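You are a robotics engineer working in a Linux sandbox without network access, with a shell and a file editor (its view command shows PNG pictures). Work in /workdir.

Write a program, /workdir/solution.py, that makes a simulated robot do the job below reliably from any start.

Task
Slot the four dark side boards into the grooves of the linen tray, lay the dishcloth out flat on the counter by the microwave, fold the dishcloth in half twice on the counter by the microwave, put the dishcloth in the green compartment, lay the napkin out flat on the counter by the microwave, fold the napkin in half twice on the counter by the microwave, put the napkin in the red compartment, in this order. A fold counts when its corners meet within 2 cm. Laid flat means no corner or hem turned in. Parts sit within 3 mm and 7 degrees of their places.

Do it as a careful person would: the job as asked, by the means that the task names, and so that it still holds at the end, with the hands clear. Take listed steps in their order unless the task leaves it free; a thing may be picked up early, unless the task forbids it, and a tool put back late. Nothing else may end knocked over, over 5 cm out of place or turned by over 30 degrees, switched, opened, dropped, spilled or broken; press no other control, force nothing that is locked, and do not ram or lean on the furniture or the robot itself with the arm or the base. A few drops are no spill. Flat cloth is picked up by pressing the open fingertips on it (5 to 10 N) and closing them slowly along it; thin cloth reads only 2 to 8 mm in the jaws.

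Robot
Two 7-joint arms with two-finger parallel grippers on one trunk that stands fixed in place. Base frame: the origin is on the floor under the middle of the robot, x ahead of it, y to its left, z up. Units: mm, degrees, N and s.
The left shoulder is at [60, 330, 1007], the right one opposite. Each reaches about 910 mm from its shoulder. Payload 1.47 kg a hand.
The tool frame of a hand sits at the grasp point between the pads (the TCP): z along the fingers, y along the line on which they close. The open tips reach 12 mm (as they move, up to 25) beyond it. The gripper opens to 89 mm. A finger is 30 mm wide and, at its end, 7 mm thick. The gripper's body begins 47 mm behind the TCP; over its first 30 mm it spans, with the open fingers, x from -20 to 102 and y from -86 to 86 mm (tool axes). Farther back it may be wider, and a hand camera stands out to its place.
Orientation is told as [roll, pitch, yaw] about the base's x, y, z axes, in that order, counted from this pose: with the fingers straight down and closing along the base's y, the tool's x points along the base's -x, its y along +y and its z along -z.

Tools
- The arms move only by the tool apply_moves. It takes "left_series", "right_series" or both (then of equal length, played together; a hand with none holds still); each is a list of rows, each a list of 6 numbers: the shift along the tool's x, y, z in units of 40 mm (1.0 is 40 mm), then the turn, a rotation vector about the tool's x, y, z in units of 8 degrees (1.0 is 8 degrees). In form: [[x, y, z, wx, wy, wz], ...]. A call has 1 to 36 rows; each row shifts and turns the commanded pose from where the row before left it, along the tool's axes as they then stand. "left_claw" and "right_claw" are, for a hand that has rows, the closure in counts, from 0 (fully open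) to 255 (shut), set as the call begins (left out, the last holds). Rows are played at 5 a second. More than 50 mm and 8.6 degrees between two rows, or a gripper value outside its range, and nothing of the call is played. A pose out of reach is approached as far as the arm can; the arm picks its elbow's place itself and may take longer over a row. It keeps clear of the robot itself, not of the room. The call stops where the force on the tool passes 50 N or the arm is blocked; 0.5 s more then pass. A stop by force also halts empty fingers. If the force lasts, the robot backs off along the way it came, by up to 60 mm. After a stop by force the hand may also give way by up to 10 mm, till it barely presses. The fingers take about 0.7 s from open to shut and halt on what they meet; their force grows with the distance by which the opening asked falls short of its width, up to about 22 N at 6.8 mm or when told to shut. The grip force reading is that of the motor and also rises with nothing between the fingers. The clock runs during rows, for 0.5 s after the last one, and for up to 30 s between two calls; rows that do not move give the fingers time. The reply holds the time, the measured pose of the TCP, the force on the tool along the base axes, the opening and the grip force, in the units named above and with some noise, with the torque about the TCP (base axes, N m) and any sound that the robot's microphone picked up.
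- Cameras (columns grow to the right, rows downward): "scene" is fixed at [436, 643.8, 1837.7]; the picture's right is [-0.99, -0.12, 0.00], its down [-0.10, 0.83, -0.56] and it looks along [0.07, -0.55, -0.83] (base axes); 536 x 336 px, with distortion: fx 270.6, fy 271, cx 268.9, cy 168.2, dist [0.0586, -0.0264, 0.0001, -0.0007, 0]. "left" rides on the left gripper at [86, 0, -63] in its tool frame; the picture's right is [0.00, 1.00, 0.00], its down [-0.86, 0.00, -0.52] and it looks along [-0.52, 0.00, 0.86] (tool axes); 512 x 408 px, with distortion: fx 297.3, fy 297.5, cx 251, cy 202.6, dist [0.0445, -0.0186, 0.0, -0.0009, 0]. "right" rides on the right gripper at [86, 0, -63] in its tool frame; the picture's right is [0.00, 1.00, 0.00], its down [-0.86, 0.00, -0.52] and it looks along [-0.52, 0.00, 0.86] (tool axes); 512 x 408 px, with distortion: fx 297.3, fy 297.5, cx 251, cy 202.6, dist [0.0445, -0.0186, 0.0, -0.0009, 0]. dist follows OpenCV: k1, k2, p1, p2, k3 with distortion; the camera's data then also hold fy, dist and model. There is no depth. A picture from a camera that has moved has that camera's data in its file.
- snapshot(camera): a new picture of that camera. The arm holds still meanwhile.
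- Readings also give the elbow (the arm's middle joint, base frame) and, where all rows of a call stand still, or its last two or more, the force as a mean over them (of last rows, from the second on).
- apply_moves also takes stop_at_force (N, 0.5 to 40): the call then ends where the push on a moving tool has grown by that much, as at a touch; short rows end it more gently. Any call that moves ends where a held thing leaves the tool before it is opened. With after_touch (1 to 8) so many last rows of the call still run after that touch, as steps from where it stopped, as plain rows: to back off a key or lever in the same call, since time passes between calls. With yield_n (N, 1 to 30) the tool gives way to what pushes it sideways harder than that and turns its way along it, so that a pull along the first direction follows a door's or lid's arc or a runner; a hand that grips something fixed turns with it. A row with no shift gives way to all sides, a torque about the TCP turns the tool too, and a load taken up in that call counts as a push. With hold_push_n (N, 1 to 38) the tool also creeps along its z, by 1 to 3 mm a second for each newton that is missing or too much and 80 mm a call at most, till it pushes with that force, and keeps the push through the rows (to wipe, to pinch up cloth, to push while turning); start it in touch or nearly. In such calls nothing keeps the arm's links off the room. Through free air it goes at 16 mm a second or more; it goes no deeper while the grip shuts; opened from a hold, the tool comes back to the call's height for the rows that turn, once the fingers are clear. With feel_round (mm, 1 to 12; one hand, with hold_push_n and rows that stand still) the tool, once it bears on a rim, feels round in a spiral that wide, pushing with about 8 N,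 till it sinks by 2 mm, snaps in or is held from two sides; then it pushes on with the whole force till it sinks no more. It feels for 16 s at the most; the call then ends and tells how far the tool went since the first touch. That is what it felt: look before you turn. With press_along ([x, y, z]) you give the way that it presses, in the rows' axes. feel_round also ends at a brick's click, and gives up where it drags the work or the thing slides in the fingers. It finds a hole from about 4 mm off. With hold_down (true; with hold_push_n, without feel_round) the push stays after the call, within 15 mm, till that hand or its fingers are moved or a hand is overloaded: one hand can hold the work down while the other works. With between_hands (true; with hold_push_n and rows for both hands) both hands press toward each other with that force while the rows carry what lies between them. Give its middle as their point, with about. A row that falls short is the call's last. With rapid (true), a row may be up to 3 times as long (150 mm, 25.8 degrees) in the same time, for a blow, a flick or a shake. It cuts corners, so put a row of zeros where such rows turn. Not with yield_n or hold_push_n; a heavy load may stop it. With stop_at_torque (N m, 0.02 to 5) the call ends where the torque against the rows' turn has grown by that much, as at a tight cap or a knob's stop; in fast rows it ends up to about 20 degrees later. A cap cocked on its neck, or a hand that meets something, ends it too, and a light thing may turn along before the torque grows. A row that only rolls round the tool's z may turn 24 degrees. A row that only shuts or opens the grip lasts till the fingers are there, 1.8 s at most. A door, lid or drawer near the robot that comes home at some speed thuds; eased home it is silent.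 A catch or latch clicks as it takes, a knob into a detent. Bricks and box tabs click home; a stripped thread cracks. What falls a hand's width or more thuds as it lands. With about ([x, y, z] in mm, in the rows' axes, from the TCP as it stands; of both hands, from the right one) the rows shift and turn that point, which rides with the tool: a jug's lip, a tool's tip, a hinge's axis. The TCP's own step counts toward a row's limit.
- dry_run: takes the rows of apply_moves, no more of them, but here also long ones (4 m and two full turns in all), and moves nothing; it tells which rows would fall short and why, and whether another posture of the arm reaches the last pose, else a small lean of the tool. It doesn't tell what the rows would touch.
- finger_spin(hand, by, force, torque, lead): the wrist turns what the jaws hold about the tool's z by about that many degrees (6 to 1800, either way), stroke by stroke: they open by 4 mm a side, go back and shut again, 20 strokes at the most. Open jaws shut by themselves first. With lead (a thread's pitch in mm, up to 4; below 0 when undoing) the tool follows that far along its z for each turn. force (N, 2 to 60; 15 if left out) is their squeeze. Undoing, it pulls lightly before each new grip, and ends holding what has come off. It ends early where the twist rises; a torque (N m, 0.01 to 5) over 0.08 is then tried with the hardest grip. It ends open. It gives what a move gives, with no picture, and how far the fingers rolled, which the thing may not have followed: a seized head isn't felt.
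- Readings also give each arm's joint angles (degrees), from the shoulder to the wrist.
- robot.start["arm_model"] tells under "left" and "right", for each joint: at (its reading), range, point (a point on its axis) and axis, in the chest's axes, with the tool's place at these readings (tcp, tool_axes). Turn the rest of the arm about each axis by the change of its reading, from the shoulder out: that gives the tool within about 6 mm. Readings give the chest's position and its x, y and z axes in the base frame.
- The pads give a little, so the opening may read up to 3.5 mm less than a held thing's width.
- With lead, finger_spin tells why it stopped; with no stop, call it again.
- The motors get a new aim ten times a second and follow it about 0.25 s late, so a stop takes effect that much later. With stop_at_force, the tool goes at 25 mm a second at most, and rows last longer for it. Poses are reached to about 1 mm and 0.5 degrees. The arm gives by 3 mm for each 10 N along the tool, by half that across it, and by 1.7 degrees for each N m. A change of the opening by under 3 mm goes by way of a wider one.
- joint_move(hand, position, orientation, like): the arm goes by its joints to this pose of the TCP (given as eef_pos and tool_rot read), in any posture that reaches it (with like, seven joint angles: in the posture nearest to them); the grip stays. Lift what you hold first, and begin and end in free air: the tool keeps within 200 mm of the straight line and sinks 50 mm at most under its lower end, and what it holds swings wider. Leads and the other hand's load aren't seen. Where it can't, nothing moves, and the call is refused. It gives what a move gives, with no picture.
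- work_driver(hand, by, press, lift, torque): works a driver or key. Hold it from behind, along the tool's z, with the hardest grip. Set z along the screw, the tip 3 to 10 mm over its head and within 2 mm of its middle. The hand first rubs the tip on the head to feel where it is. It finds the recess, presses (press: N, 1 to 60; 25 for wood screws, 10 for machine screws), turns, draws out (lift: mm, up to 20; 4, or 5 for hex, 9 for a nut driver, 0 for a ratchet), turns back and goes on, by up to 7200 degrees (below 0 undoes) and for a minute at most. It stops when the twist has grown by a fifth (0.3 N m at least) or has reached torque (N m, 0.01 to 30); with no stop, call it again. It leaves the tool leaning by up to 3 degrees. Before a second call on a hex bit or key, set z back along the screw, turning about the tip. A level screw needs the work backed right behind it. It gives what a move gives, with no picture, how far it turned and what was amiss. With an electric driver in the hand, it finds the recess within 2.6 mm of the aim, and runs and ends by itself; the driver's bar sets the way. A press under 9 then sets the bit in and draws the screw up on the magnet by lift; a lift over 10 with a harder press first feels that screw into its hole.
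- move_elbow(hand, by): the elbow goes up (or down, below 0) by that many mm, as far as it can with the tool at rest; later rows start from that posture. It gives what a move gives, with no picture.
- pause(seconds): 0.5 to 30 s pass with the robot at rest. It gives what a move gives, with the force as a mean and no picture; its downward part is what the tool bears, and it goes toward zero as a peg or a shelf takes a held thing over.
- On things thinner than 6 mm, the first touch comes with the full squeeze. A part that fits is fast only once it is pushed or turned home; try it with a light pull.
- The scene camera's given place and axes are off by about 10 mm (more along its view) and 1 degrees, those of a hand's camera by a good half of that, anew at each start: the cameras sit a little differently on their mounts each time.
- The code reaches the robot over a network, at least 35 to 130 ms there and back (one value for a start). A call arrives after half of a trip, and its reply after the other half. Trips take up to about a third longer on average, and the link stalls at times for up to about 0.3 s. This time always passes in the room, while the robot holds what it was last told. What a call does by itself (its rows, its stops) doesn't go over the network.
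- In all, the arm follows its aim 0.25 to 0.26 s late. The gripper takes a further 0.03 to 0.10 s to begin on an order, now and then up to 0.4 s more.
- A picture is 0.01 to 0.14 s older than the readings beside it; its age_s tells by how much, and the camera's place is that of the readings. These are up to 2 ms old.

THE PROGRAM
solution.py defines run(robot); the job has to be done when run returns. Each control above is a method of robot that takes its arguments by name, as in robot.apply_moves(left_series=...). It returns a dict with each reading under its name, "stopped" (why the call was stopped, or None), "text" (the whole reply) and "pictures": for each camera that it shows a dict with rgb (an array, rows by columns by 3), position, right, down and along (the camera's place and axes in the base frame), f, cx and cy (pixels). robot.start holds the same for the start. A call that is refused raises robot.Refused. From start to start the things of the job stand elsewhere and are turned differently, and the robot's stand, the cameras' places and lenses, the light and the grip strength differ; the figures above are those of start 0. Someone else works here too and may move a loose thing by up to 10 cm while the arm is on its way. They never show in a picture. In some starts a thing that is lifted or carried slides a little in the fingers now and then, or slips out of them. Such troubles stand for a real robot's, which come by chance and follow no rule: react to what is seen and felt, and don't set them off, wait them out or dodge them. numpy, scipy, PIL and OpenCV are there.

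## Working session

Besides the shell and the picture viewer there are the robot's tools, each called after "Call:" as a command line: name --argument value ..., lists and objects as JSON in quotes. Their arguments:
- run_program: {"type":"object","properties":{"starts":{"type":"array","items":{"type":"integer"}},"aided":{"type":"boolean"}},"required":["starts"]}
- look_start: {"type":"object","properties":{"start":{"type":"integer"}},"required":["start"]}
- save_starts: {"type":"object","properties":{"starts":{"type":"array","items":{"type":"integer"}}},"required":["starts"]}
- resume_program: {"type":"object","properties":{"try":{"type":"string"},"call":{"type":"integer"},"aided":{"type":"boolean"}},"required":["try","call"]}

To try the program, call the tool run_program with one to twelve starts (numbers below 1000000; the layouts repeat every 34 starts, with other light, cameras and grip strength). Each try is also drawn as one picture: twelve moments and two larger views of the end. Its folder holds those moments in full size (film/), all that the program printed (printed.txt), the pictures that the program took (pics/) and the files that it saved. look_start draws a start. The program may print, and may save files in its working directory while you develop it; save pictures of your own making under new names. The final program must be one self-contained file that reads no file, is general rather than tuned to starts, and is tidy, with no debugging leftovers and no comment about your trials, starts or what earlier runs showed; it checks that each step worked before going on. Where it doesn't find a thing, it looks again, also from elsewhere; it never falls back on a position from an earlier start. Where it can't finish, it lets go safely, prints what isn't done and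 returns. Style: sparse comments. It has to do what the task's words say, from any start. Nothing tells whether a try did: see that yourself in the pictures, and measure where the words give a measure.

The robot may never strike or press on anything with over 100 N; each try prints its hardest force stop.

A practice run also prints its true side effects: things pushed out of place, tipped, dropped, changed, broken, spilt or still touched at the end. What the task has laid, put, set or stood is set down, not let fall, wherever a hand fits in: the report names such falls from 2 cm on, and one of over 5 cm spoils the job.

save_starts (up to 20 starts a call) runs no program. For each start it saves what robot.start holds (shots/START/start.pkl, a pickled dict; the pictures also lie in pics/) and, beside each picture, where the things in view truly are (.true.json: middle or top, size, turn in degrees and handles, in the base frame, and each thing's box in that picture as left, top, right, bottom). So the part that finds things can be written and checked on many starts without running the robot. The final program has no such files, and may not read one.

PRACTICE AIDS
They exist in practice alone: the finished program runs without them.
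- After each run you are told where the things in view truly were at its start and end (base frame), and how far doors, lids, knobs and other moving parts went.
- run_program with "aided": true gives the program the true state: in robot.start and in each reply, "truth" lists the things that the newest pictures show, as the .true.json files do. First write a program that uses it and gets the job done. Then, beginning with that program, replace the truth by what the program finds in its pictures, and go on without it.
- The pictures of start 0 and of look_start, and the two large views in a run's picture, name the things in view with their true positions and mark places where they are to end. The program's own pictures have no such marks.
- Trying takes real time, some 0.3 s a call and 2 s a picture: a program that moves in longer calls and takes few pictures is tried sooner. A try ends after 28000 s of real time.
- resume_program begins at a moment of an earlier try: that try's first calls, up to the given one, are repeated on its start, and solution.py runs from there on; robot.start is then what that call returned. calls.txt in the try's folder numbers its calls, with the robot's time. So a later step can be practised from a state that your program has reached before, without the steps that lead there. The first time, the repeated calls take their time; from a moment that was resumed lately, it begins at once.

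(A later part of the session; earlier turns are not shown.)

View /workdir/dev/v.png

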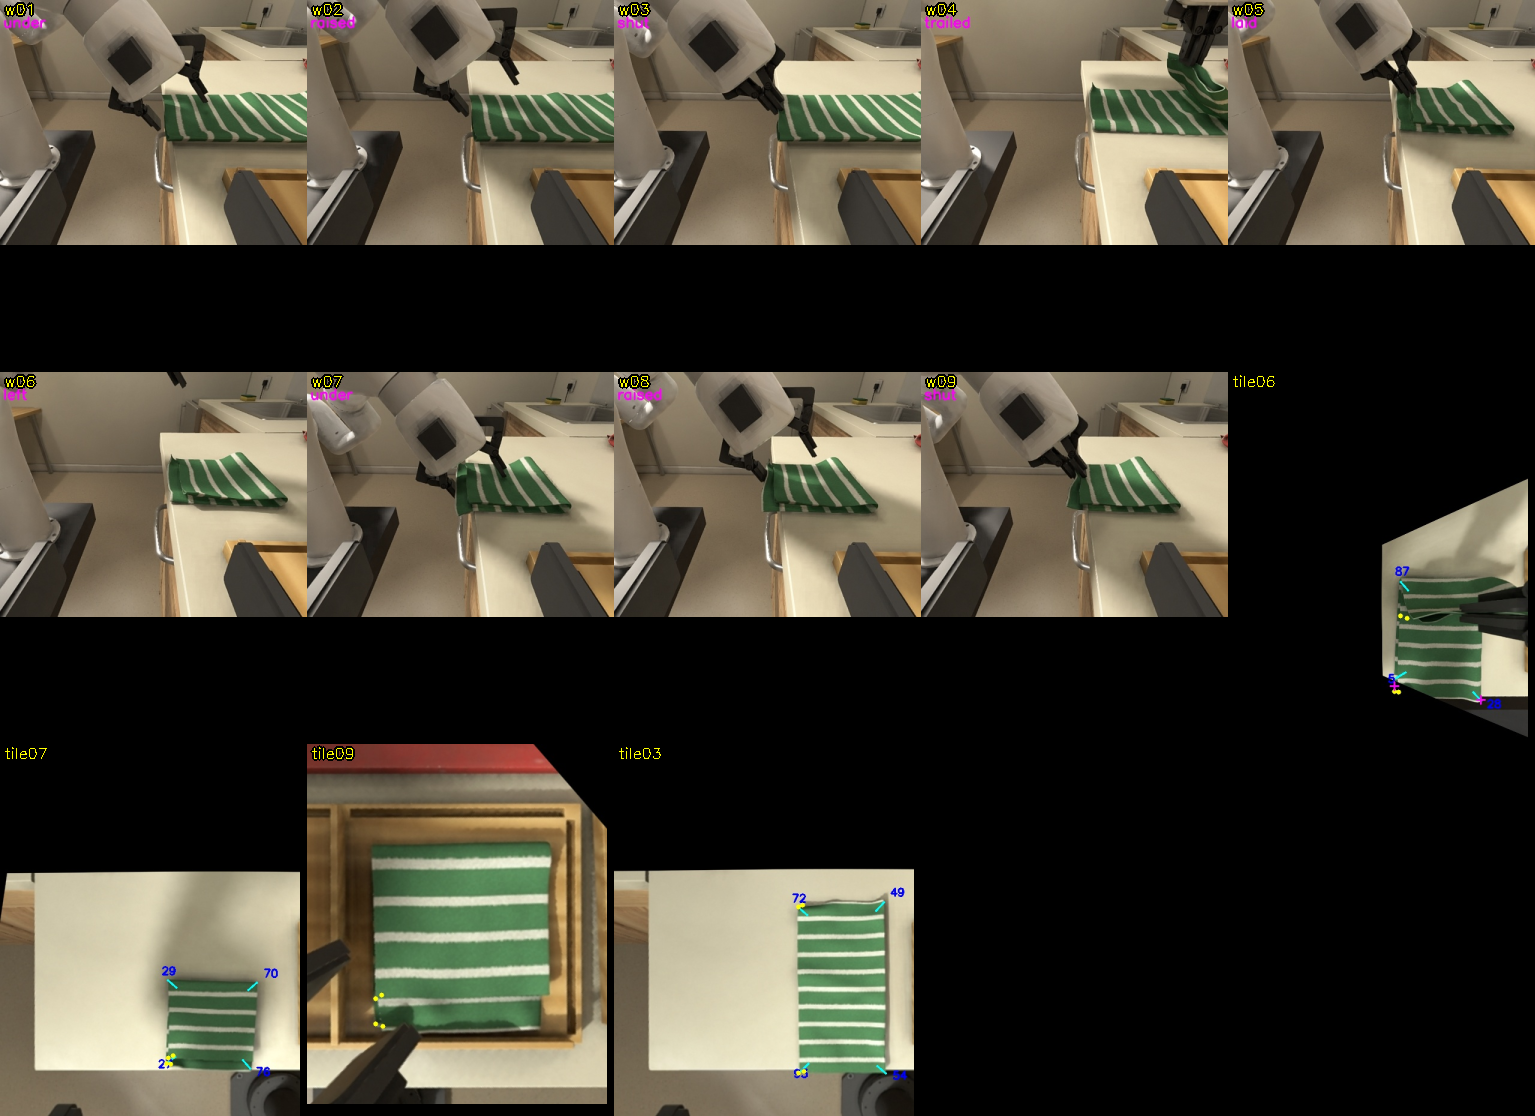

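```bash
cd /workdir && ls parts dev && wc -l parts/*.py && cat parts/a_core.py
```

```text
dev:
base0.py
base1.py
crop.py
dbg.py
ed.py
h_linen_old.py
i_linen_037.py
i_linen_mid.py
lg.sh
lib.py
mk.sh
mock.py
mont.py
pin.py
pol.py
res.sh
scenes0.png
scenes1.png
scenes2.png
seq.py
show.sh
sol.py
sum.sh
summ.py
t_all.py
t_boards.py
t_cloth.py
t_e1.py
t_e10.py
t_e11.py
t_e12.py
t_e13.py
t_e14.py
t_e2.py
t_e3.py
t_e4.py
t_e5.py
t_e6.py
t_e7.py
t_e8.py
t_e9.py
tiles.py
v.png
var.sh

parts:
a_core.py
b_tray.py
c_boardsee.py
d_clothsee.py
e_counter.py
f_survey.py
g_boards.py
h_fingers.py
i_linen.py
  223 parts/a_core.py
   99 parts/b_tray.py
   60 parts/c_boardsee.py
  140 parts/d_clothsee.py
   15 parts/e_counter.py
  104 parts/f_survey.py
  137 parts/g_boards.py
  209 parts/h_fingers.py
  239 parts/i_linen.py
 1226 total
"""Build the linen tray, then flatten, fold and stow the dishcloth and the napkin."""
import itertools

import cv2
import numpy as np
from scipy import ndimage
from scipy.optimize import least_squares
from scipy.spatial.transform import Rotation

HANDS = ("left", "right")
SIDE = {"left": 1, "right": -1}
OTHER = {"left": "right", "right": "left"}
FINGERS_DOWN = np.diag([-1.0, 1.0, -1.0])
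OPEN = 88.7
TIP = 24.5
WRIST_BACK, WRIST_ASIDE, ARM_SPAN = 247.0, 76.0, 636.0

DISC_GAP, DISC_RADIUS, TRAY_FLOOR = 194.0, 30.0, 16.0
BOARD_LENGTH, BOARD_THICK, BOARD_HEIGHT, BOARD_TOP = 180.0, 6.0, 54.0, 59.0
TRAY_HALF = np.array([102.0, 203.0])
CLOTH_SIDE, BITE, OVERHANG = 290.0, 33.0, 27.0
GROOVES = [(95, -98, 90), (95, 98, 90), (-2, 194, 0), (-2, -194, 0)]


class Failure(Exception):
    """A step that cannot be completed."""


def unit(v):
    return np.asarray(v, float) / max(np.linalg.norm(v), 1e-9)


def heading(degrees):
    return np.array([np.cos(np.radians(degrees)), np.sin(np.radians(degrees))])


def bearing(v):
    return np.degrees(np.arctan2(v[1], v[0]))


def nearest(angle, to, period=360):
    return to + (angle - to + period / 2) % period - period / 2


def pose(xy, z, yaw, lean=(0, 0)):
    """TCP place, unwrapped yaw, and the level direction in which the fingers lean (degrees)."""
    return np.array([xy[0], xy[1], z, yaw, lean[0], lean[1]], float)


def shifted(p, xy=(0, 0), z=0.0):
    return p + pose(xy, z, 0)


def lean_matrix(lean):
    return Rotation.from_rotvec([lean[1], -lean[0], 0], degrees=True).as_matrix()


def axes(p):
    return lean_matrix(p[4:]) @ Rotation.from_euler("z", p[3], degrees=True).as_matrix() @ FINGERS_DOWN


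def pose_of(place, frame, near_yaw):
    z = frame[:, 2]
    lean = np.degrees(np.arctan2(np.hypot(z[0], z[1]), -z[2])) * unit(z[:2])
    spin = lean_matrix(lean).T @ frame @ FINGERS_DOWN
    return pose(place, place[2], nearest(bearing(spin[:, 0]), near_yaw), lean)


def row_between(a, b):
    frame = axes(a)
    turn = Rotation.from_matrix(frame.T @ axes(b)).as_rotvec(degrees=True)
    return np.r_[frame.T @ (b[:3] - a[:3]) / 40, turn / 8].tolist()


class View:
    """A picture with its camera; mount corrects the given place and axes, in the camera's frame."""

    def __init__(self, picture, mount=(0,) * 6):
        self.picture = picture
        self.rgb = picture["rgb"]
        given = Rotation.from_matrix(np.array([picture[k] for k in ("right", "down", "along")]).T)
        self.origin = np.array(picture["position"]) + given.apply(mount[:3])
        self.frame = (given * Rotation.from_rotvec(mount[3:], degrees=True)).as_matrix()
        self.lens = np.array([[picture["f"], 0, picture["cx"]],
                              [0, picture.get("fy", picture["f"]), picture["cy"]], [0, 0, 1]])
        self.dist = np.array(picture.get("dist", np.zeros(5)), float)

    def rays(self, pixels):
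        flat = cv2.undistortPoints(np.asarray(pixels, float).reshape(-1, 1, 2), self.lens, self.dist)[:, 0]
        return np.c_[flat, np.ones(len(flat))] @ self.frame.T

    def on_level(self, pixels, z):
        rays = self.rays(pixels)
        return self.origin[:2] + rays[:, :2] * ((z - self.origin[2]) / np.minimum(rays[:, 2:], -1e-3))

    def project(self, points):
        local = (np.asarray(points, float) - self.origin) @ self.frame
        depth = np.maximum(local[..., 2], 1e-3)
        x, y = local[..., 0] / depth, local[..., 1] / depth
        r = np.minimum(x * x + y * y, 2.0)
        k1, k2, p1, p2, k3 = self.dist
        gain = 1 + r * (k1 + r * (k2 + r * k3))
        x, y = np.clip(x, -3, 3), np.clip(y, -3, 3)
        u = x * gain + 2 * p1 * x * y + p2 * (r + 2 * x * x)
        v = y * gain + 2 * p2 * x * y + p1 * (r + 2 * y * y)
        return np.stack([u, v], -1) * np.diag(self.lens)[:2] + self.lens[:2, 2]

    def sample(self, image, xy, z, outside=0):
        """Values of an image at the level places xy (rows by columns by 2)."""
        pixels = self.project(np.dstack([xy, np.broadcast_to(z, xy.shape[:2])])).astype(np.float32)
        return cv2.remap(image, pixels, None, cv2.INTER_LINEAR, borderValue=outside)

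    def tints(self):
        """Log ratios of red and of blue to green."""
        light = np.log(cv2.GaussianBlur(self.rgb.astype(np.float32), (0, 0), 0.6) + 6)
        return light[..., 0] - light[..., 1], light[..., 2] - light[..., 1]


class Arms:
    """Moves the hands through absolute poses and keeps the latest readings."""

    def __init__(self, robot):
        self.robot = robot
        self.reading = robot.start
        self.mount = {hand: np.zeros(6) for hand in HANDS}
        chest = np.array(robot.start["chest position"])
        self.shoulder = {hand: chest + robot.start["arm_model"][hand]["point"][0] for hand in HANDS}
        self.aim = {hand: self.measured(hand) for hand in HANDS}

    def measured(self, hand):
        place = self.reading[hand + "_eef_pos"]
        turn = Rotation.from_euler("xyz", self.reading[hand + "_tool_rot"], degrees=True)
        wound = SIDE[hand] * (self.reading[hand + "_joint angles"][6] + 180)
        return pose_of(place, turn.as_matrix() @ FINGERS_DOWN, bearing(self.outward(hand, place)) + wound)

    def width(self, hand):
        return self.reading[hand + "_grip_width"]

    def force(self, hand):
        return np.array(self.reading[hand + "_force"])

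    def span(self, hand, p):
        """Distance from the shoulder to the wrist that the pose needs."""
        z = axes(p)[:, 2]
        arm = p[:3] - WRIST_BACK * z - self.shoulder[hand]
        return np.hypot(arm @ z, np.linalg.norm(arm - (arm @ z) * z) - WRIST_ASIDE)

    def outward(self, hand, xy):
        return unit(xy[:2] - self.shoulder[hand][:2])

    def reaching(self, hand, p, way=None, most=65):
        """The pose with the least added lean that brings it within reach."""
        if self.span(hand, p) <= ARM_SPAN:
            return p
        way = self.outward(hand, p) if way is None else way
        options = [p + pose((0, 0), 0, 0, way * lean) for lean in range(most + 1)]
        return min(options, key=lambda q: max(self.span(hand, q), ARM_SPAN))

    def move(self, paths, step=100, turn=22, grip=None, rest=0, **options):
        """Play the hands' waypoints together; returns why it stopped early, or None."""
        paths = {hand: [self.reaching(hand, p) for p in np.atleast_2d(path)] for hand, path in paths.items()}
        tracks = {hand: [self.aim[hand]] for hand in paths}
        for leg in range(max(map(len, paths.values()))):
            goals = {hand: path[min(leg, len(path) - 1)] for hand, path in paths.items()}
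            gaps = np.array([goals[hand] - tracks[hand][-1] for hand in paths])
            shift = np.linalg.norm(gaps[:, :3], axis=1).max() / (step[leg] if np.ndim(step) else step)
            swing = (np.abs(gaps[:, 3]) + np.linalg.norm(gaps[:, 4:], axis=1)).max() / turn
            count = int(np.ceil(max(shift, swing, 0.5)))
            for hand in paths:
                tracks[hand] += list(np.linspace(tracks[hand][-1], goals[hand], count + 1)[1:])
        for hand, track in tracks.items():
            track += [track[-1]] * rest
            opening = grip.get(hand) if isinstance(grip, dict) else grip
            if opening is not None:
                options[hand + "_claw"] = int(np.clip(round(255 * (1 - opening / OPEN)), 0, 255))
        for first in range(0, len(track) - 1, 36):
            parts = {hand: track[first:first + 37] for hand, track in tracks.items()}
            series = {hand + "_series": [row_between(a, b) for a, b in zip(part, part[1:])]
                      for hand, part in parts.items()}
            rows = np.concatenate(list(series.values()))
            if np.linalg.norm(rows[:, :3], axis=1).max() > 1.24 or np.linalg.norm(rows[:, 3:], axis=1).max() > 1.06:
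                series["rapid"] = True
            self.reading = self.robot.apply_moves(**series, **options)
            for hand, part in parts.items():
                short = np.linalg.norm(self.measured(hand) - part[-1]) > 10 + 1.2 * np.linalg.norm(self.force(hand))
                drifted = short or self.reading["stopped"] or "hold_push_n" in options
                if short and not self.reading["stopped"] and "hold_push_n" not in options: say(self, hand, "SHORT %s" % part[-1].round().tolist())  #D
                self.aim[hand] = self.measured(hand) if drifted else part[-1]
            if self.reading["stopped"]:
                if "as was asked" not in self.reading["stopped"]: log("STOP", self.reading["clock"], self.reading["stopped"])  #D
                break
        return self.reading["stopped"]

    def grip(self, hands, opening, rest=0):
        return self.move({hand: self.aim[hand] for hand in hands}, grip=opening, rest=rest)

    def settle(self, hand, goal, point, within=0.3):
        """Nudge the hand until a point that rides with it is level with where the goal would put it."""
        local = axes(goal).T @ (point - goal[:3])
        for _ in range(4):
            now = self.measured(hand)
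            gap = (point - now[:3] - axes(now) @ local)[:2]
            if np.linalg.norm(gap) < within:
                break
            self.move({hand: shifted(self.aim[hand], gap)})

    def look(self, camera):
        return dbg_look(self, camera)  #D
        return View(self.robot.snapshot(camera=camera)["pictures"][camera], self.mount[camera])

    def viewpoint(self, hand, target, distance, yaw, lean, right=0.0, down=-0.15):
        """A reachable pose that shows the target above the fingers in the hand's picture."""
        start = View(self.robot.start["pictures"][hand])
        turn = Rotation.from_euler("xyz", self.robot.start[hand + "_tool_rot"], degrees=True)
        tool = turn.as_matrix() @ FINGERS_DOWN
        sight = tool.T @ (start.origin - self.robot.start[hand + "_eef_pos"]
                          + distance * start.frame @ unit([right, down, 1]))
        options = []
        for extra in range(0, 41, 2):
            p = pose((0, 0), 0, yaw, lean + extra * self.outward(hand, target))
            p[:3] = target - axes(p) @ sight
            options.append(p)
        return min(options, key=lambda q: max(self.span(hand, q), ARM_SPAN - 15))
```

```bash
cd /workdir && cat parts/h_fingers.py parts/i_linen.py
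```

```text
class Mishap(Exception):
    """A move that went wrong and can be tried again."""


def shortening(gape):
    """How far the fingertips draw back as they open."""
    return 0.00236 * np.maximum(gape - 16, 0) ** 2


class Pinch:
    """A hand's hold on cloth: where the pads meet, the way they close, and how far the hand follows meanwhile."""

    def __init__(self, hand, xy, way, gape, sweep=0.0, lean=(0, 0)):
        self.hand, self.xy, self.way, self.gape, self.sweep, self.lean = hand, xy, way, gape, sweep, lean
        self.yaw = None

    @classmethod
    def of_hem(cls, hand, tip, way, across, bite=BITE, lean=0.0):
        """Beside the point tip; way is square to the hem and across runs along it."""
        return cls(hand, tip + bite * way + (18 + lean / 4) * across, way, bite + 11, bite / 2 + 5, lean * across)

    def raised(self, rise):
        return pose(self.xy, rise, self.yaw, self.lean)


class Line:
    """A line of the cloth that both hands hold; at each of its ends, the cloth lies toward that end's body."""

    def __init__(self, pinches, ends, bodies, length=None):
        self.pinches, self.ends, self.bodies = pinches, ends, bodies
        self.length = length or np.linalg.norm(ends[0] - ends[1])
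        self.sense = np.sign(cross(bodies[0] + bodies[1], ends[0] - ends[1]))

    def left(self, way):
        return self.sense * heading(bearing(way) + 90)

    def twist(self, body, way):
        """How far a hand turns till its end lies toward way, without the arms crossing."""
        swing = nearest(bearing(self.left(way)), 90) - nearest(bearing(self.ends[0] - self.ends[1]), 90)
        return nearest(bearing(way) - bearing(body), swing)

    def lifted(self, stages):
        return {p.hand: [shifted(p.raised(rise), along * body) for along, rise in stages]
                for p, body in zip(self.pinches, self.bodies)}

    def swung(self, base, way, low, high):
        """Waypoints that turn the line about its middle on the way to base, so that it stays taut."""
        start, end = self.lifted([(0, low)]), self.paths(base, way, [(0, high)])
        chords = [(p["left"][0] - p["right"][0])[:2] for p in (start, end)]
        paths = {hand: np.linspace(start[hand][0], end[hand][0], 5) for hand in HANDS}
        turned = heading(np.linspace(*(nearest(bearing(chord), 90) for chord in chords), 5)).T
        bulge = turned * np.linspace(*np.linalg.norm(chords, axis=1), 5)[:, None] - np.linspace(*chords, 5)
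        for hand in HANDS:
            paths[hand][:, :2] += SIDE[hand] * bulge / 2
        return paths

    def paths(self, base, way, stages):
        """Waypoints for stages, each the hands' distance from base toward way and their rise."""
        paths = {}
        for p, end, body in zip(self.pinches, self.ends, self.bodies):
            twist = self.twist(body, way)
            aside = (self.length / 2 - abs(cross(body, p.xy - end))) * SIDE[p.hand] * self.left(way)
            lean = np.linalg.norm(p.lean) * heading(bearing(p.lean) + twist)
            paths[p.hand] = [pose(base + along * way + aside, rise, p.yaw + twist, lean) for along, rise in stages]
        return paths


class Clamp:
    """The left hand's flat hold on a hem: how deep, how far from its left corner, and with what lean."""

    def __init__(self, depth, inset, lean):
        self.depth, self.inset, self.lean = depth, inset, lean

    def paths(self, corner, way, stages):
        """Waypoints for stages, each a shift toward way, a rise and a share of the lean."""
        base = corner + self.depth * way - self.inset * heading(bearing(way) + 90)
        return {"left": [pose(base + along * way, rise, bearing(way) + 270, share * self.lean * way)
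                         for along, rise, share in stages]}


class Fingers:
    """Works on cloth with poses that give the fingertips' place and their rise over the counter."""

    HULL = np.array([(x, y * share, z) for share in (-1, -0.5, 0, 0.5, 1) for x, y, z in
                     [(-20, 80, -47), (20, 80, -47), (-20, 80, -77), (20, 80, -77), (60, 25, -47), (102, 25, -47),
                      (105, 25, -77), (-40, 40, -105), (-42, 42, -140), (-45, 45, -180), (-15, 40, 0), (15, 40, 0)]])

    def __init__(self, place):
        self.place, self.arms = place, place.arms

    def tcp(self, hand, tips, way=None):
        p = upright = shifted(tips, z=self.place.counter + TIP)
        spare = max(0, int(60 - np.linalg.norm(tips[4:])))
        for _ in range(3):
            p = np.r_[upright[:4], self.arms.reaching(hand, np.r_[p[:4], tips[4:]], way, spare)[4:]]
            frame = axes(p)
            p = shifted(p, -TIP * frame[:2, 2], 15 * abs(frame[2, 0]) - TIP * (1 + frame[2, 2]))
        return p

    def straddling(self, pinch):
        """The open fingertips' pose, level on both sides of the hem; None if the hand can't get there."""
        hand, tray = pinch.hand, self.place.tray
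        tips = shifted(pinch.raised(0), -pinch.sweep * pinch.way)
        p = self.tcp(hand, tips, heading(nearest(pinch.yaw, bearing(self.arms.outward(hand, tips)), 180)))
        hull = p[:3] + self.HULL @ axes(p).T
        local = (hull[:, :2] - tray.xy) @ np.array([heading(tray.yaw), heading(tray.yaw + 90)]).T
        room = hull[:, 2] - self.place.counter - BOARD_TOP * (np.abs(local) < TRAY_HALF + 6).all(1)
        return np.r_[tips[:4], p[4:]] if room.min() > 6 and self.arms.span(hand, p) < ARM_SPAN + 3 else None

    def wind(self, pinch, goal, twist):
        """Choose the wrist's turn so that it can twist on the way to goal; returns how awkward that is."""
        strains, square = {}, bearing(pinch.way)
        for skew, turns in itertools.product((0, 20, -20), np.arange(-630, 631, 180)):
            pinch.way, pinch.yaw = heading(square + skew), square + skew + turns
            ends = SIDE[pinch.hand] * np.array([pinch.yaw + turn - bearing(self.arms.outward(pinch.hand, xy))
                                                for turn, xy in ((0, pinch.xy), (twist, goal))])
            start = self.straddling(pinch) if np.abs(ends - 180).max() < 168 else None
            strains[skew, turns] = (np.inf if start is None else
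                                    abs(ends.mean() - 205) + 8 * np.linalg.norm(start[4:]) + 7 * abs(skew))
        skew, turns = min(strains, key=strains.get)
        pinch.way, pinch.yaw = heading(square + skew), square + skew + turns
        return strains[skew, turns]

    def can_lay(self, line, base, way):
        return all(self.wind(p, base + 115 * SIDE[p.hand] * line.left(way), line.twist(body, way)) < np.inf
                   for p, body in zip(line.pinches, line.bodies))

    def move(self, paths, **options):
        paths = {hand: [self.tcp(hand, p) for p in np.atleast_2d(path)] for hand, path in paths.items()}
        stopped = self.arms.move(paths, **options)
        if stopped:
            raise Mishap(stopped)

    def carry(self, paths, step=20, turn=8, **options):
        self.move(paths, step=step, turn=turn, **options)
        if not all(map(self.holds, paths)):
            raise Mishap("the cloth slipped out")

    def pinch(self, pinches, press=10):
        """Press both fingertips down, and sweep the cloth up to the inner one with the outer one."""
        arms = self.arms
        starts = {p.hand: self.straddling(p) for p in pinches}
        if any(p is None for p in starts.values()):
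            raise Mishap("out of reach")
        gapes = np.linspace(pinches[0].gape, 0, 5)
        shortened = shortening(gapes)
        self.move({hand: [shifted(p, z=110), shifted(p, z=25)] for hand, p in starts.items()},
                  step=[90, 35], grip=gapes[0], rest=1)
        arms.aim.update({hand: arms.measured(hand) for hand in starts})
        self.move({hand: shifted(p, z=-shortened[0] - 2) for hand, p in starts.items()}, step=8)
        for gape, growth in zip(gapes[1:], -np.diff(shortened)):
            for _ in range(6 if gape == gapes[1] else 2 if gape > 20 else 0):
                tilts = {p.hand: 1.2 * self.rocks(p) for p in pinches}
                if not any(tilts.values()) and min(arms.force(hand)[2] for hand in starts) > 0.65 * press:
                    break
                arms.move({p.hand: self.bearing_down(p, press, 0, tilts[p.hand]) for p in pinches})
            arms.move({p.hand: shifted(self.bearing_down(p, press, p.sweep / 5, 0), z=growth) for p in pinches}, grip=gape)
        for hand in starts: say(arms, hand, "shut")  #D
        if not all(map(self.holds, starts)):
            raise Mishap("the pinch came up empty")

    def rocks(self, pinch):
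        """Whether the inner fingertip bears nearly all of the push."""
        arms, hand = self.arms, pinch.hand
        force = arms.force(hand)
        moment = 1000 * np.array(arms.reading[hand + "_moment"]) - np.cross(TIP * axes(arms.aim[hand])[:, 2], force)
        return force[2] > 3 and cross(moment, pinch.way) > 0.22 * force[2] * (arms.width(hand) + 7)

    def bearing_down(self, pinch, press, sweep, tilt):
        """The hand's next pose: nearer to the wanted push, and with the outer fingertip tilted down."""
        aim = self.arms.aim[pinch.hand]
        rise = (0.25 if sweep else 0.5) * (self.arms.force(pinch.hand)[2] - press) - 0.2 * tilt
        place = aim[:3] + np.r_[(sweep - np.radians(tilt) * TIP) * pinch.way, rise]
        return pose_of(place, lean_matrix(tilt * pinch.way) @ axes(aim), aim[3])

    def scoop(self, root, way, overhang, inset):
        """Lift a hem that overhangs the counter's edge at root with one finger, and shut the other on it."""
        def wrist(lean):
            return np.r_[root, self.place.counter] - (WRIST_BACK + TIP) * axes(pose(root, 0, 0, lean * way))[:, 2]

        lean = next(lean for lean in range(45, 0, -1) if np.linalg.norm(wrist(lean) - self.arms.shoulder["left"]) > 180)
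        along, across, depth = heading(lean - 90), heading(lean), min(overhang - 5, 32)

        def lifting(slope, gape, back=0, up=0):
            lower = (overhang + 1) * heading(180 - slope) + depth * along + (-back, up)
            ahead, rise = lower + gape / 2 * across + shortening(gape) * along
            return pose(root + ahead * way, rise, bearing(way) + 270, lean * way)

        self.move({"left": [pose(root + 30 * way, 130, bearing(way) + 270), lifting(0, 76, 25, 45)]}, step=70, grip=76)
        self.move({"left": [lifting(-40, 76, 28, 3), lifting(-40, 76)]}, step=12, rest=1)
        watch(self, "under")  #D
        self.move({"left": [lifting(slope, 76) for slope in range(-30, 41, 10)]})
        watch(self, "raised")  #D
        for gape in (48, 28, 12, 0):
            self.move({"left": lifting(90 - lean, gape)}, grip=gape)
        watch(self, "shut")  #D
        if not self.holds("left"):
            raise Mishap("the hem was missed")
        return Clamp(depth, inset, lean)

    def holds(self, hand):
        return 1 < self.arms.width(hand) < 25

    def let_go(self, hands, opening=OPEN):
        arms = self.arms
        arms.grip(hands, opening, rest=1)
        arms.move({hand: [shifted(arms.aim[hand], z=z) for z in (30, 110)] for hand in hands}, step=[15, 45])


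class Linen:
    """Flattens, folds and stows one cloth on the counter to the left of the tray."""

    def __init__(self, place, colour):
        self.place, self.arms, self.colour = place, place.arms, colour
        self.fingers = Fingers(place)
        self.table = place.table
        self.middle = self.table.place(165, 0)
        self.ahead, self.left = heading(self.table.yaw), heading(self.table.yaw + 90)
        self.grid = level_grid(self.table.xy, self.table.yaw, np.arange(-75.0, 545), np.arange(-215.0, 285))
        self.tried, self.areas = [], []
        self.folds, self.length, self.turned = 0, None, False

    def outlines(self, view):
        return cloth_outlines(view, self.colour, self.grid, self.place.counter + 2)

    def see(self):
        for x, y in ((120, -70) if self.folds else (225, 0), (355, 55), (185, -85), (185, 125), (335, -85)):
            outline = next(iter(self.outlines(self.place.overlook(self.table.place(x, y)))), None)
            if outline and outline.whole:
                note(self, outline)  #D
                return outline
        raise Failure("it was not found")

    def spot(self, x, y):
        """A corner of the square where the cloth is to lie; x and y are signs."""
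        return self.middle + CLOTH_SIDE / 2 * (x * self.ahead + y * self.left)

    def in_place(self, outline):
        spots = [self.spot(x, y) for x in (-1, 1) for y in (-1, 1)]
        return all(np.linalg.norm(outline.tips() - spot, axis=1).min() < 45 for spot in spots)

    def open_out(self, outline):
        """Do the most promising of the moves that the outline allows."""
        self.areas.append(outline.area / CLOTH_SIDE ** 2)
        options = sorted(self.options(outline), key=lambda option: -option[0])
        self.turned = False
        for worth, action, details in options:
            did(action.__name__, worth, details)  #D
            before = self.tried
            self.tried = before[-4:] + [corner.xy for corner in details if isinstance(corner, Corner)]
            if action(*details):
                return
            self.tried = before
        raise Failure("it lies out of reach")

    def options(self, outline):
        def fresh(corner):
            return (corner.score + 0.05) * 0.3 ** sum(np.linalg.norm(corner.xy - xy) < 15 for xy in self.tried)

        if self.turned:
            pair = [outline.corner_at(self.spot(x, -1), x * self.ahead, -self.left) for x in (1, -1)]
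            if all(pair):
                yield 9, self.spread, (*pair, -1)
        for corner in outline.corners:
            out = unit(corner.xy - outline.centre) - 0.7 * corner.inward + (self.middle - outline.centre) / 150
            x, y = np.sign(out @ self.ahead - 0.6), np.sign(out @ self.left)
            gain = (self.spot(x, y) - corner.xy) @ unit(x * self.ahead + y * self.left)
            hidden = 1.5 - min(*corner.runs, 70) / 70
            yield 0.6 * fresh(corner) * np.clip((gain * hidden - 20) / 60, 0, 1), self.drag, (corner, x, y)
            yield 0.02 * fresh(corner), self.drag, (corner, -y, x)
        for right, left in itertools.permutations(outline.corners[:7], 2):
            chord = left.xy - right.xy
            if not (175 < np.linalg.norm(chord) < CLOTH_SIDE + 10 and -12 < bearing(chord) - self.table.yaw < 165):
                continue
            hems = outline.hem(left, right), outline.hem(right, left)
            body = hems[0] - hems[1] if max(hems) > 0.3 else cross(right.inward + left.inward, chord)
            exposed = np.clip(min(left.runs + right.runs) / 40, 0.3, 1)
            worth = min(fresh(left), fresh(right)) * exposed * (0.35 + 1.2 * max(hems)) * (0.7 if body > 0 else 1.2)
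            yield worth, self.spread, (left, right, np.sign(body))

    def stuck(self):
        """Whether the cloth has stayed doubled through the last moves."""
        return len(self.areas) > 3 and max(self.areas[-3:]) < min(self.areas[-4] + 0.04, 0.7)

    def drag(self, corner, x, y):
        """Draw one corner low over the counter to its place; of a doubled cloth, the top layer only."""
        out = unit(x * self.ahead + y * self.left)
        twist = np.clip(nearest(bearing(-out) - bearing(corner.inward), 0), -130, 130)
        goal = self.spot(x, y) - 36 * out
        pinches = [Pinch.of_hem("left", corner.xy, *hems) for hems in itertools.permutations(corner.hems())]
        for pinch in pinches if self.stuck() else ():
            pinch.xy, pinch.gape = pinch.xy + 16 * corner.inward, 40
        strains = [self.fingers.wind(pinch, goal, twist) for pinch in pinches]
        if np.isinf(min(strains)):
            return False
        pinch = pinches[np.argmin(strains)]
        self.fingers.pinch([pinch], 5 if self.stuck() else 9)
        start, end = pinch.raised(0), pose(goal, 16, pinch.yaw + twist)
        rise = min(55, np.linalg.norm(goal - pinch.xy) / 4)
        self.fingers.carry({"left": [shifted(0.8 * start + 0.2 * end, z=rise), shifted(end, -20 * out, rise / 5), end]}, 30, 14)
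        self.fingers.let_go(["left"])
        return True

    def spread(self, left, right, sign):
        """Hold one side taut, and draw the cloth in over the counter's edge; a near side is only turned to the right."""
        way = self.left if sign > 0 else -self.ahead
        hems = [corner.hems()[::int(sign) * SIDE[hand]] for hand, corner in zip(HANDS, (left, right))]
        ends = [left.xy, right.xy]
        line = Line([Pinch.of_hem(hand, end, *ways) for hand, end, ways in zip(HANDS, ends, hems)],
                    ends, [ways[1] for ways in hems], CLOTH_SIDE)
        if line.sense != sign or not self.fingers.can_lay(line, self.middle, way):
            return False
        self.fingers.pinch(line.pinches, 8)
        if sign > 0:
            self.fingers.carry(line.swung(self.middle - 20 * way - 50 * self.ahead, way, 80, 260), 30, 12)
            self.fingers.carry(line.paths(self.middle, way, [(-50, 120), (-127, 14)]), 25)
            self.turned = True
        else:
            self.fingers.carry(line.swung(self.middle + 120 * way, way, 80, 290), 30, 12)
            self.fingers.carry(line.paths(self.middle, way, [(205, 285), (205, 280), (205, 210), (90, 180), (-60, 95), (-127, 14)]),
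                               [25, 2, 20, 25, 25, 20])
        self.fingers.let_go(HANDS, 70)
        return True

    def first_fold(self, outline):
        """Pinch up the middles of the side hems, let both halves hang, and trail them down together."""
        near, far = outline.end(self.ahead), outline.end(-self.ahead)[::-1]
        ends = [outline.nearest(a + (CLOTH_SIDE / 2 - 9) * unit(b - a)) for a, b in zip(near, far)]
        across = unit(ends[0] - ends[1])
        body, way = heading(bearing(across) - 90), -self.left
        line = Line([Pinch(hand, end - 18 * SIDE[hand] * across, body, 40) for hand, end in zip(HANDS, ends)], ends, [body] * 2)
        log("  ends", np.array(ends))  #D
        centre = self.table.place(line.length / 2 + 15, -95)
        self.fingers.can_lay(line, centre, way)
        self.fingers.pinch(line.pinches, 8)
        self.fingers.carry(line.lifted([(0, 60), (0, 165)]), 25)
        self.fingers.carry(line.swung(centre - 160 * way, way, 165, 165), 25, 12)
        self.fingers.carry(line.paths(centre, way, [(-160, 157), (-145, 140), (-45, 112), (5, 80), (40, 40), (55, 15)]),
                           [2] + [18] * 5)
        self.fingers.let_go(HANDS, 45)
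        self.part()
        self.folds, self.length = 1, CLOTH_SIDE - 8

    def part(self):
        arms = self.arms
        across = unit((arms.aim["left"] - arms.aim["right"])[:2])
        arms.move({hand: shifted(arms.aim[hand], 50 * SIDE[hand] * across, 40) for hand in HANDS})
        arms.move({"right": self.place.rest_pose("right")})

    def take_hem(self, outline):
        """Push the folded cloth out over the edge, and grip all layers of its near hem."""
        def inland(side):
            return (np.mean(outline.end(side * self.ahead), axis=0) - self.table.xy) @ self.ahead

        if inland(1) > -5:
            self.length = inland(-1) - inland(1) + 3
        for _ in range(3):
            overhang = self.length - inland(-1)
            if overhang > OVERHANG - 4:
                break
            self.push_out(outline, OVERHANG - overhang)
            outline = self.see()
        on_edge = outline.points[np.abs((outline.points - self.table.xy) @ self.ahead - 5) < 10]
        root = self.table.place(0, ((on_edge - self.table.xy) @ self.left).max() - 55)
        log("  hem", root, float(overhang))  #D
        return self.fingers.scoop(root, self.ahead, np.clip(overhang, 20, 36), 55)

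    def push_out(self, outline, distance):
        back = np.mean(outline.end(-self.ahead), axis=0)
        start, end = (pose(back + along * self.ahead, 3 - shortening(OPEN), self.table.yaw + 180) for along in (27, 14 - distance))
        self.fingers.move({"left": [shifted(start, z=70), start, end, shifted(end, 8 * self.ahead), shifted(end, 15 * self.ahead, 80)]},
                          step=[70, 20, 8, 8, 30], grip=OPEN)

    def second_fold(self, clamp):
        """Draw the strip's lower half in over the edge, and bring the held end back over it."""
        corner, way = self.table.place(40, -5), self.ahead
        self.fingers.carry(clamp.paths(corner, way, [(-110, 120, 0.3), (-165, 225, 0), (-165, 220, 0), (-125, 135, 0), (-20, 95, -0.4),
                                                     (178, 110, -0.4), (90, 70, 0)]), [25, 25, 2, 20, 20, 20, 18], rest=1)
        watch(self.fingers, "trailed")  #D
        patches = self.outlines(self.arms.look("left"))
        if patches:
            points = np.concatenate([patch.points for patch in patches])
            left, right = (bounding_corner(points, -way, side * self.left) for side in (1, -1))
            mid(self, "l", left, left - corner); mid(self, "r", right, right - corner); tile(self, patches, [left, right]); keep(self, "mid")  #D
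            if np.linalg.norm(left - corner) < 50:
                corner = left
                if abs((left - right) @ way) < 30:
                    way = heading(bearing(left - right) - 90)
        self.fingers.carry(clamp.paths(corner, way, [(35, 42, 0.7), (2, 22, 1)]), 15, rest=1)
        self.unclamp(way)
        self.folds, self.length = 2, CLOTH_SIDE / 2 - 5

    def unclamp(self, way):
        arms = self.arms
        watch(self.fingers, "laid")  #D
        arms.grip(["left"], 26)
        arms.move({"left": [shifted(arms.aim["left"], -back * way, up) for back, up in ((25, 10), (35, 35), (0, 120))]},
                  step=[8, 12, 40])
        watch(self.fingers, "left")  #D

    def stow(self, clamp):
        """Carry the folded cloth by all four hems, and trail it down into its compartment."""
        arms, tray = self.arms, self.place.tray
        way = heading(tray.yaw)
        corner = tray.mark(self.colour) - 72 * way + 70 * heading(tray.yaw + 90)
        self.fingers.carry({"left": pose(arms.aim["left"][:2] + 50 * way, 190, arms.aim["left"][3])})
        stages = np.array([(40, 175, 0), (105, 160, 0), (105, 152, 0), (105, 112, 0.2), (80, 98, 0.4), (35, 62, 0.6), (3, 28, 0.7)])
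        self.fingers.carry(clamp.paths(corner, way, stages + (0, TRAY_FLOOR, 0)), [25, 20, 2] + [15] * 4)
        self.unclamp(way)

    def recover(self):
        """Lay down whatever is still held, and clear the hands."""
        arms = self.arms
        arms.aim = {hand: arms.measured(hand) for hand in HANDS}
        holding = [hand for hand in HANDS if self.fingers.holds(hand) and arms.aim[hand][2] > self.place.counter + 75]
        idle = [hand for hand in HANDS if hand not in holding and arms.aim[hand][2] < self.place.counter + 200]
        if idle:
            self.fingers.let_go(idle, 70)
        if len(holding) == 1:
            arms.move({OTHER[holding[0]]: self.place.rest_pose(OTHER[holding[0]])}, step=45)
        if holding:
            shift = self.spot(-0.6, -0.2) - np.mean([arms.aim[hand][:2] for hand in holding], axis=0)
            arms.move({hand: [pose(arms.aim[hand][:2] + shift + along * self.ahead, self.place.counter + rise, arms.aim[hand][3], arms.aim[hand][4:])
                              for along, rise in ((60, 220), (0, 50))] for hand in holding}, step=25)
            self.fingers.let_go(holding, 70)
        self.part()

    def put_away(self):
        for _ in range(12):
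            outline = self.see()
            if not outline.folded(self.folds):
                self.folds = 0
            try:
                if self.folds == 2:
                    self.stow(self.take_hem(outline))
                    return
                if self.folds == 1:
                    self.second_fold(self.take_hem(outline))
                elif outline.flat() and self.in_place(outline):
                    self.first_fold(outline)
                else:
                    self.open_out(outline)
            except Mishap as mishap:
                log("MISHAP", mishap)  #D
                self.recover()
        raise Failure("it could not be laid flat and folded")
```

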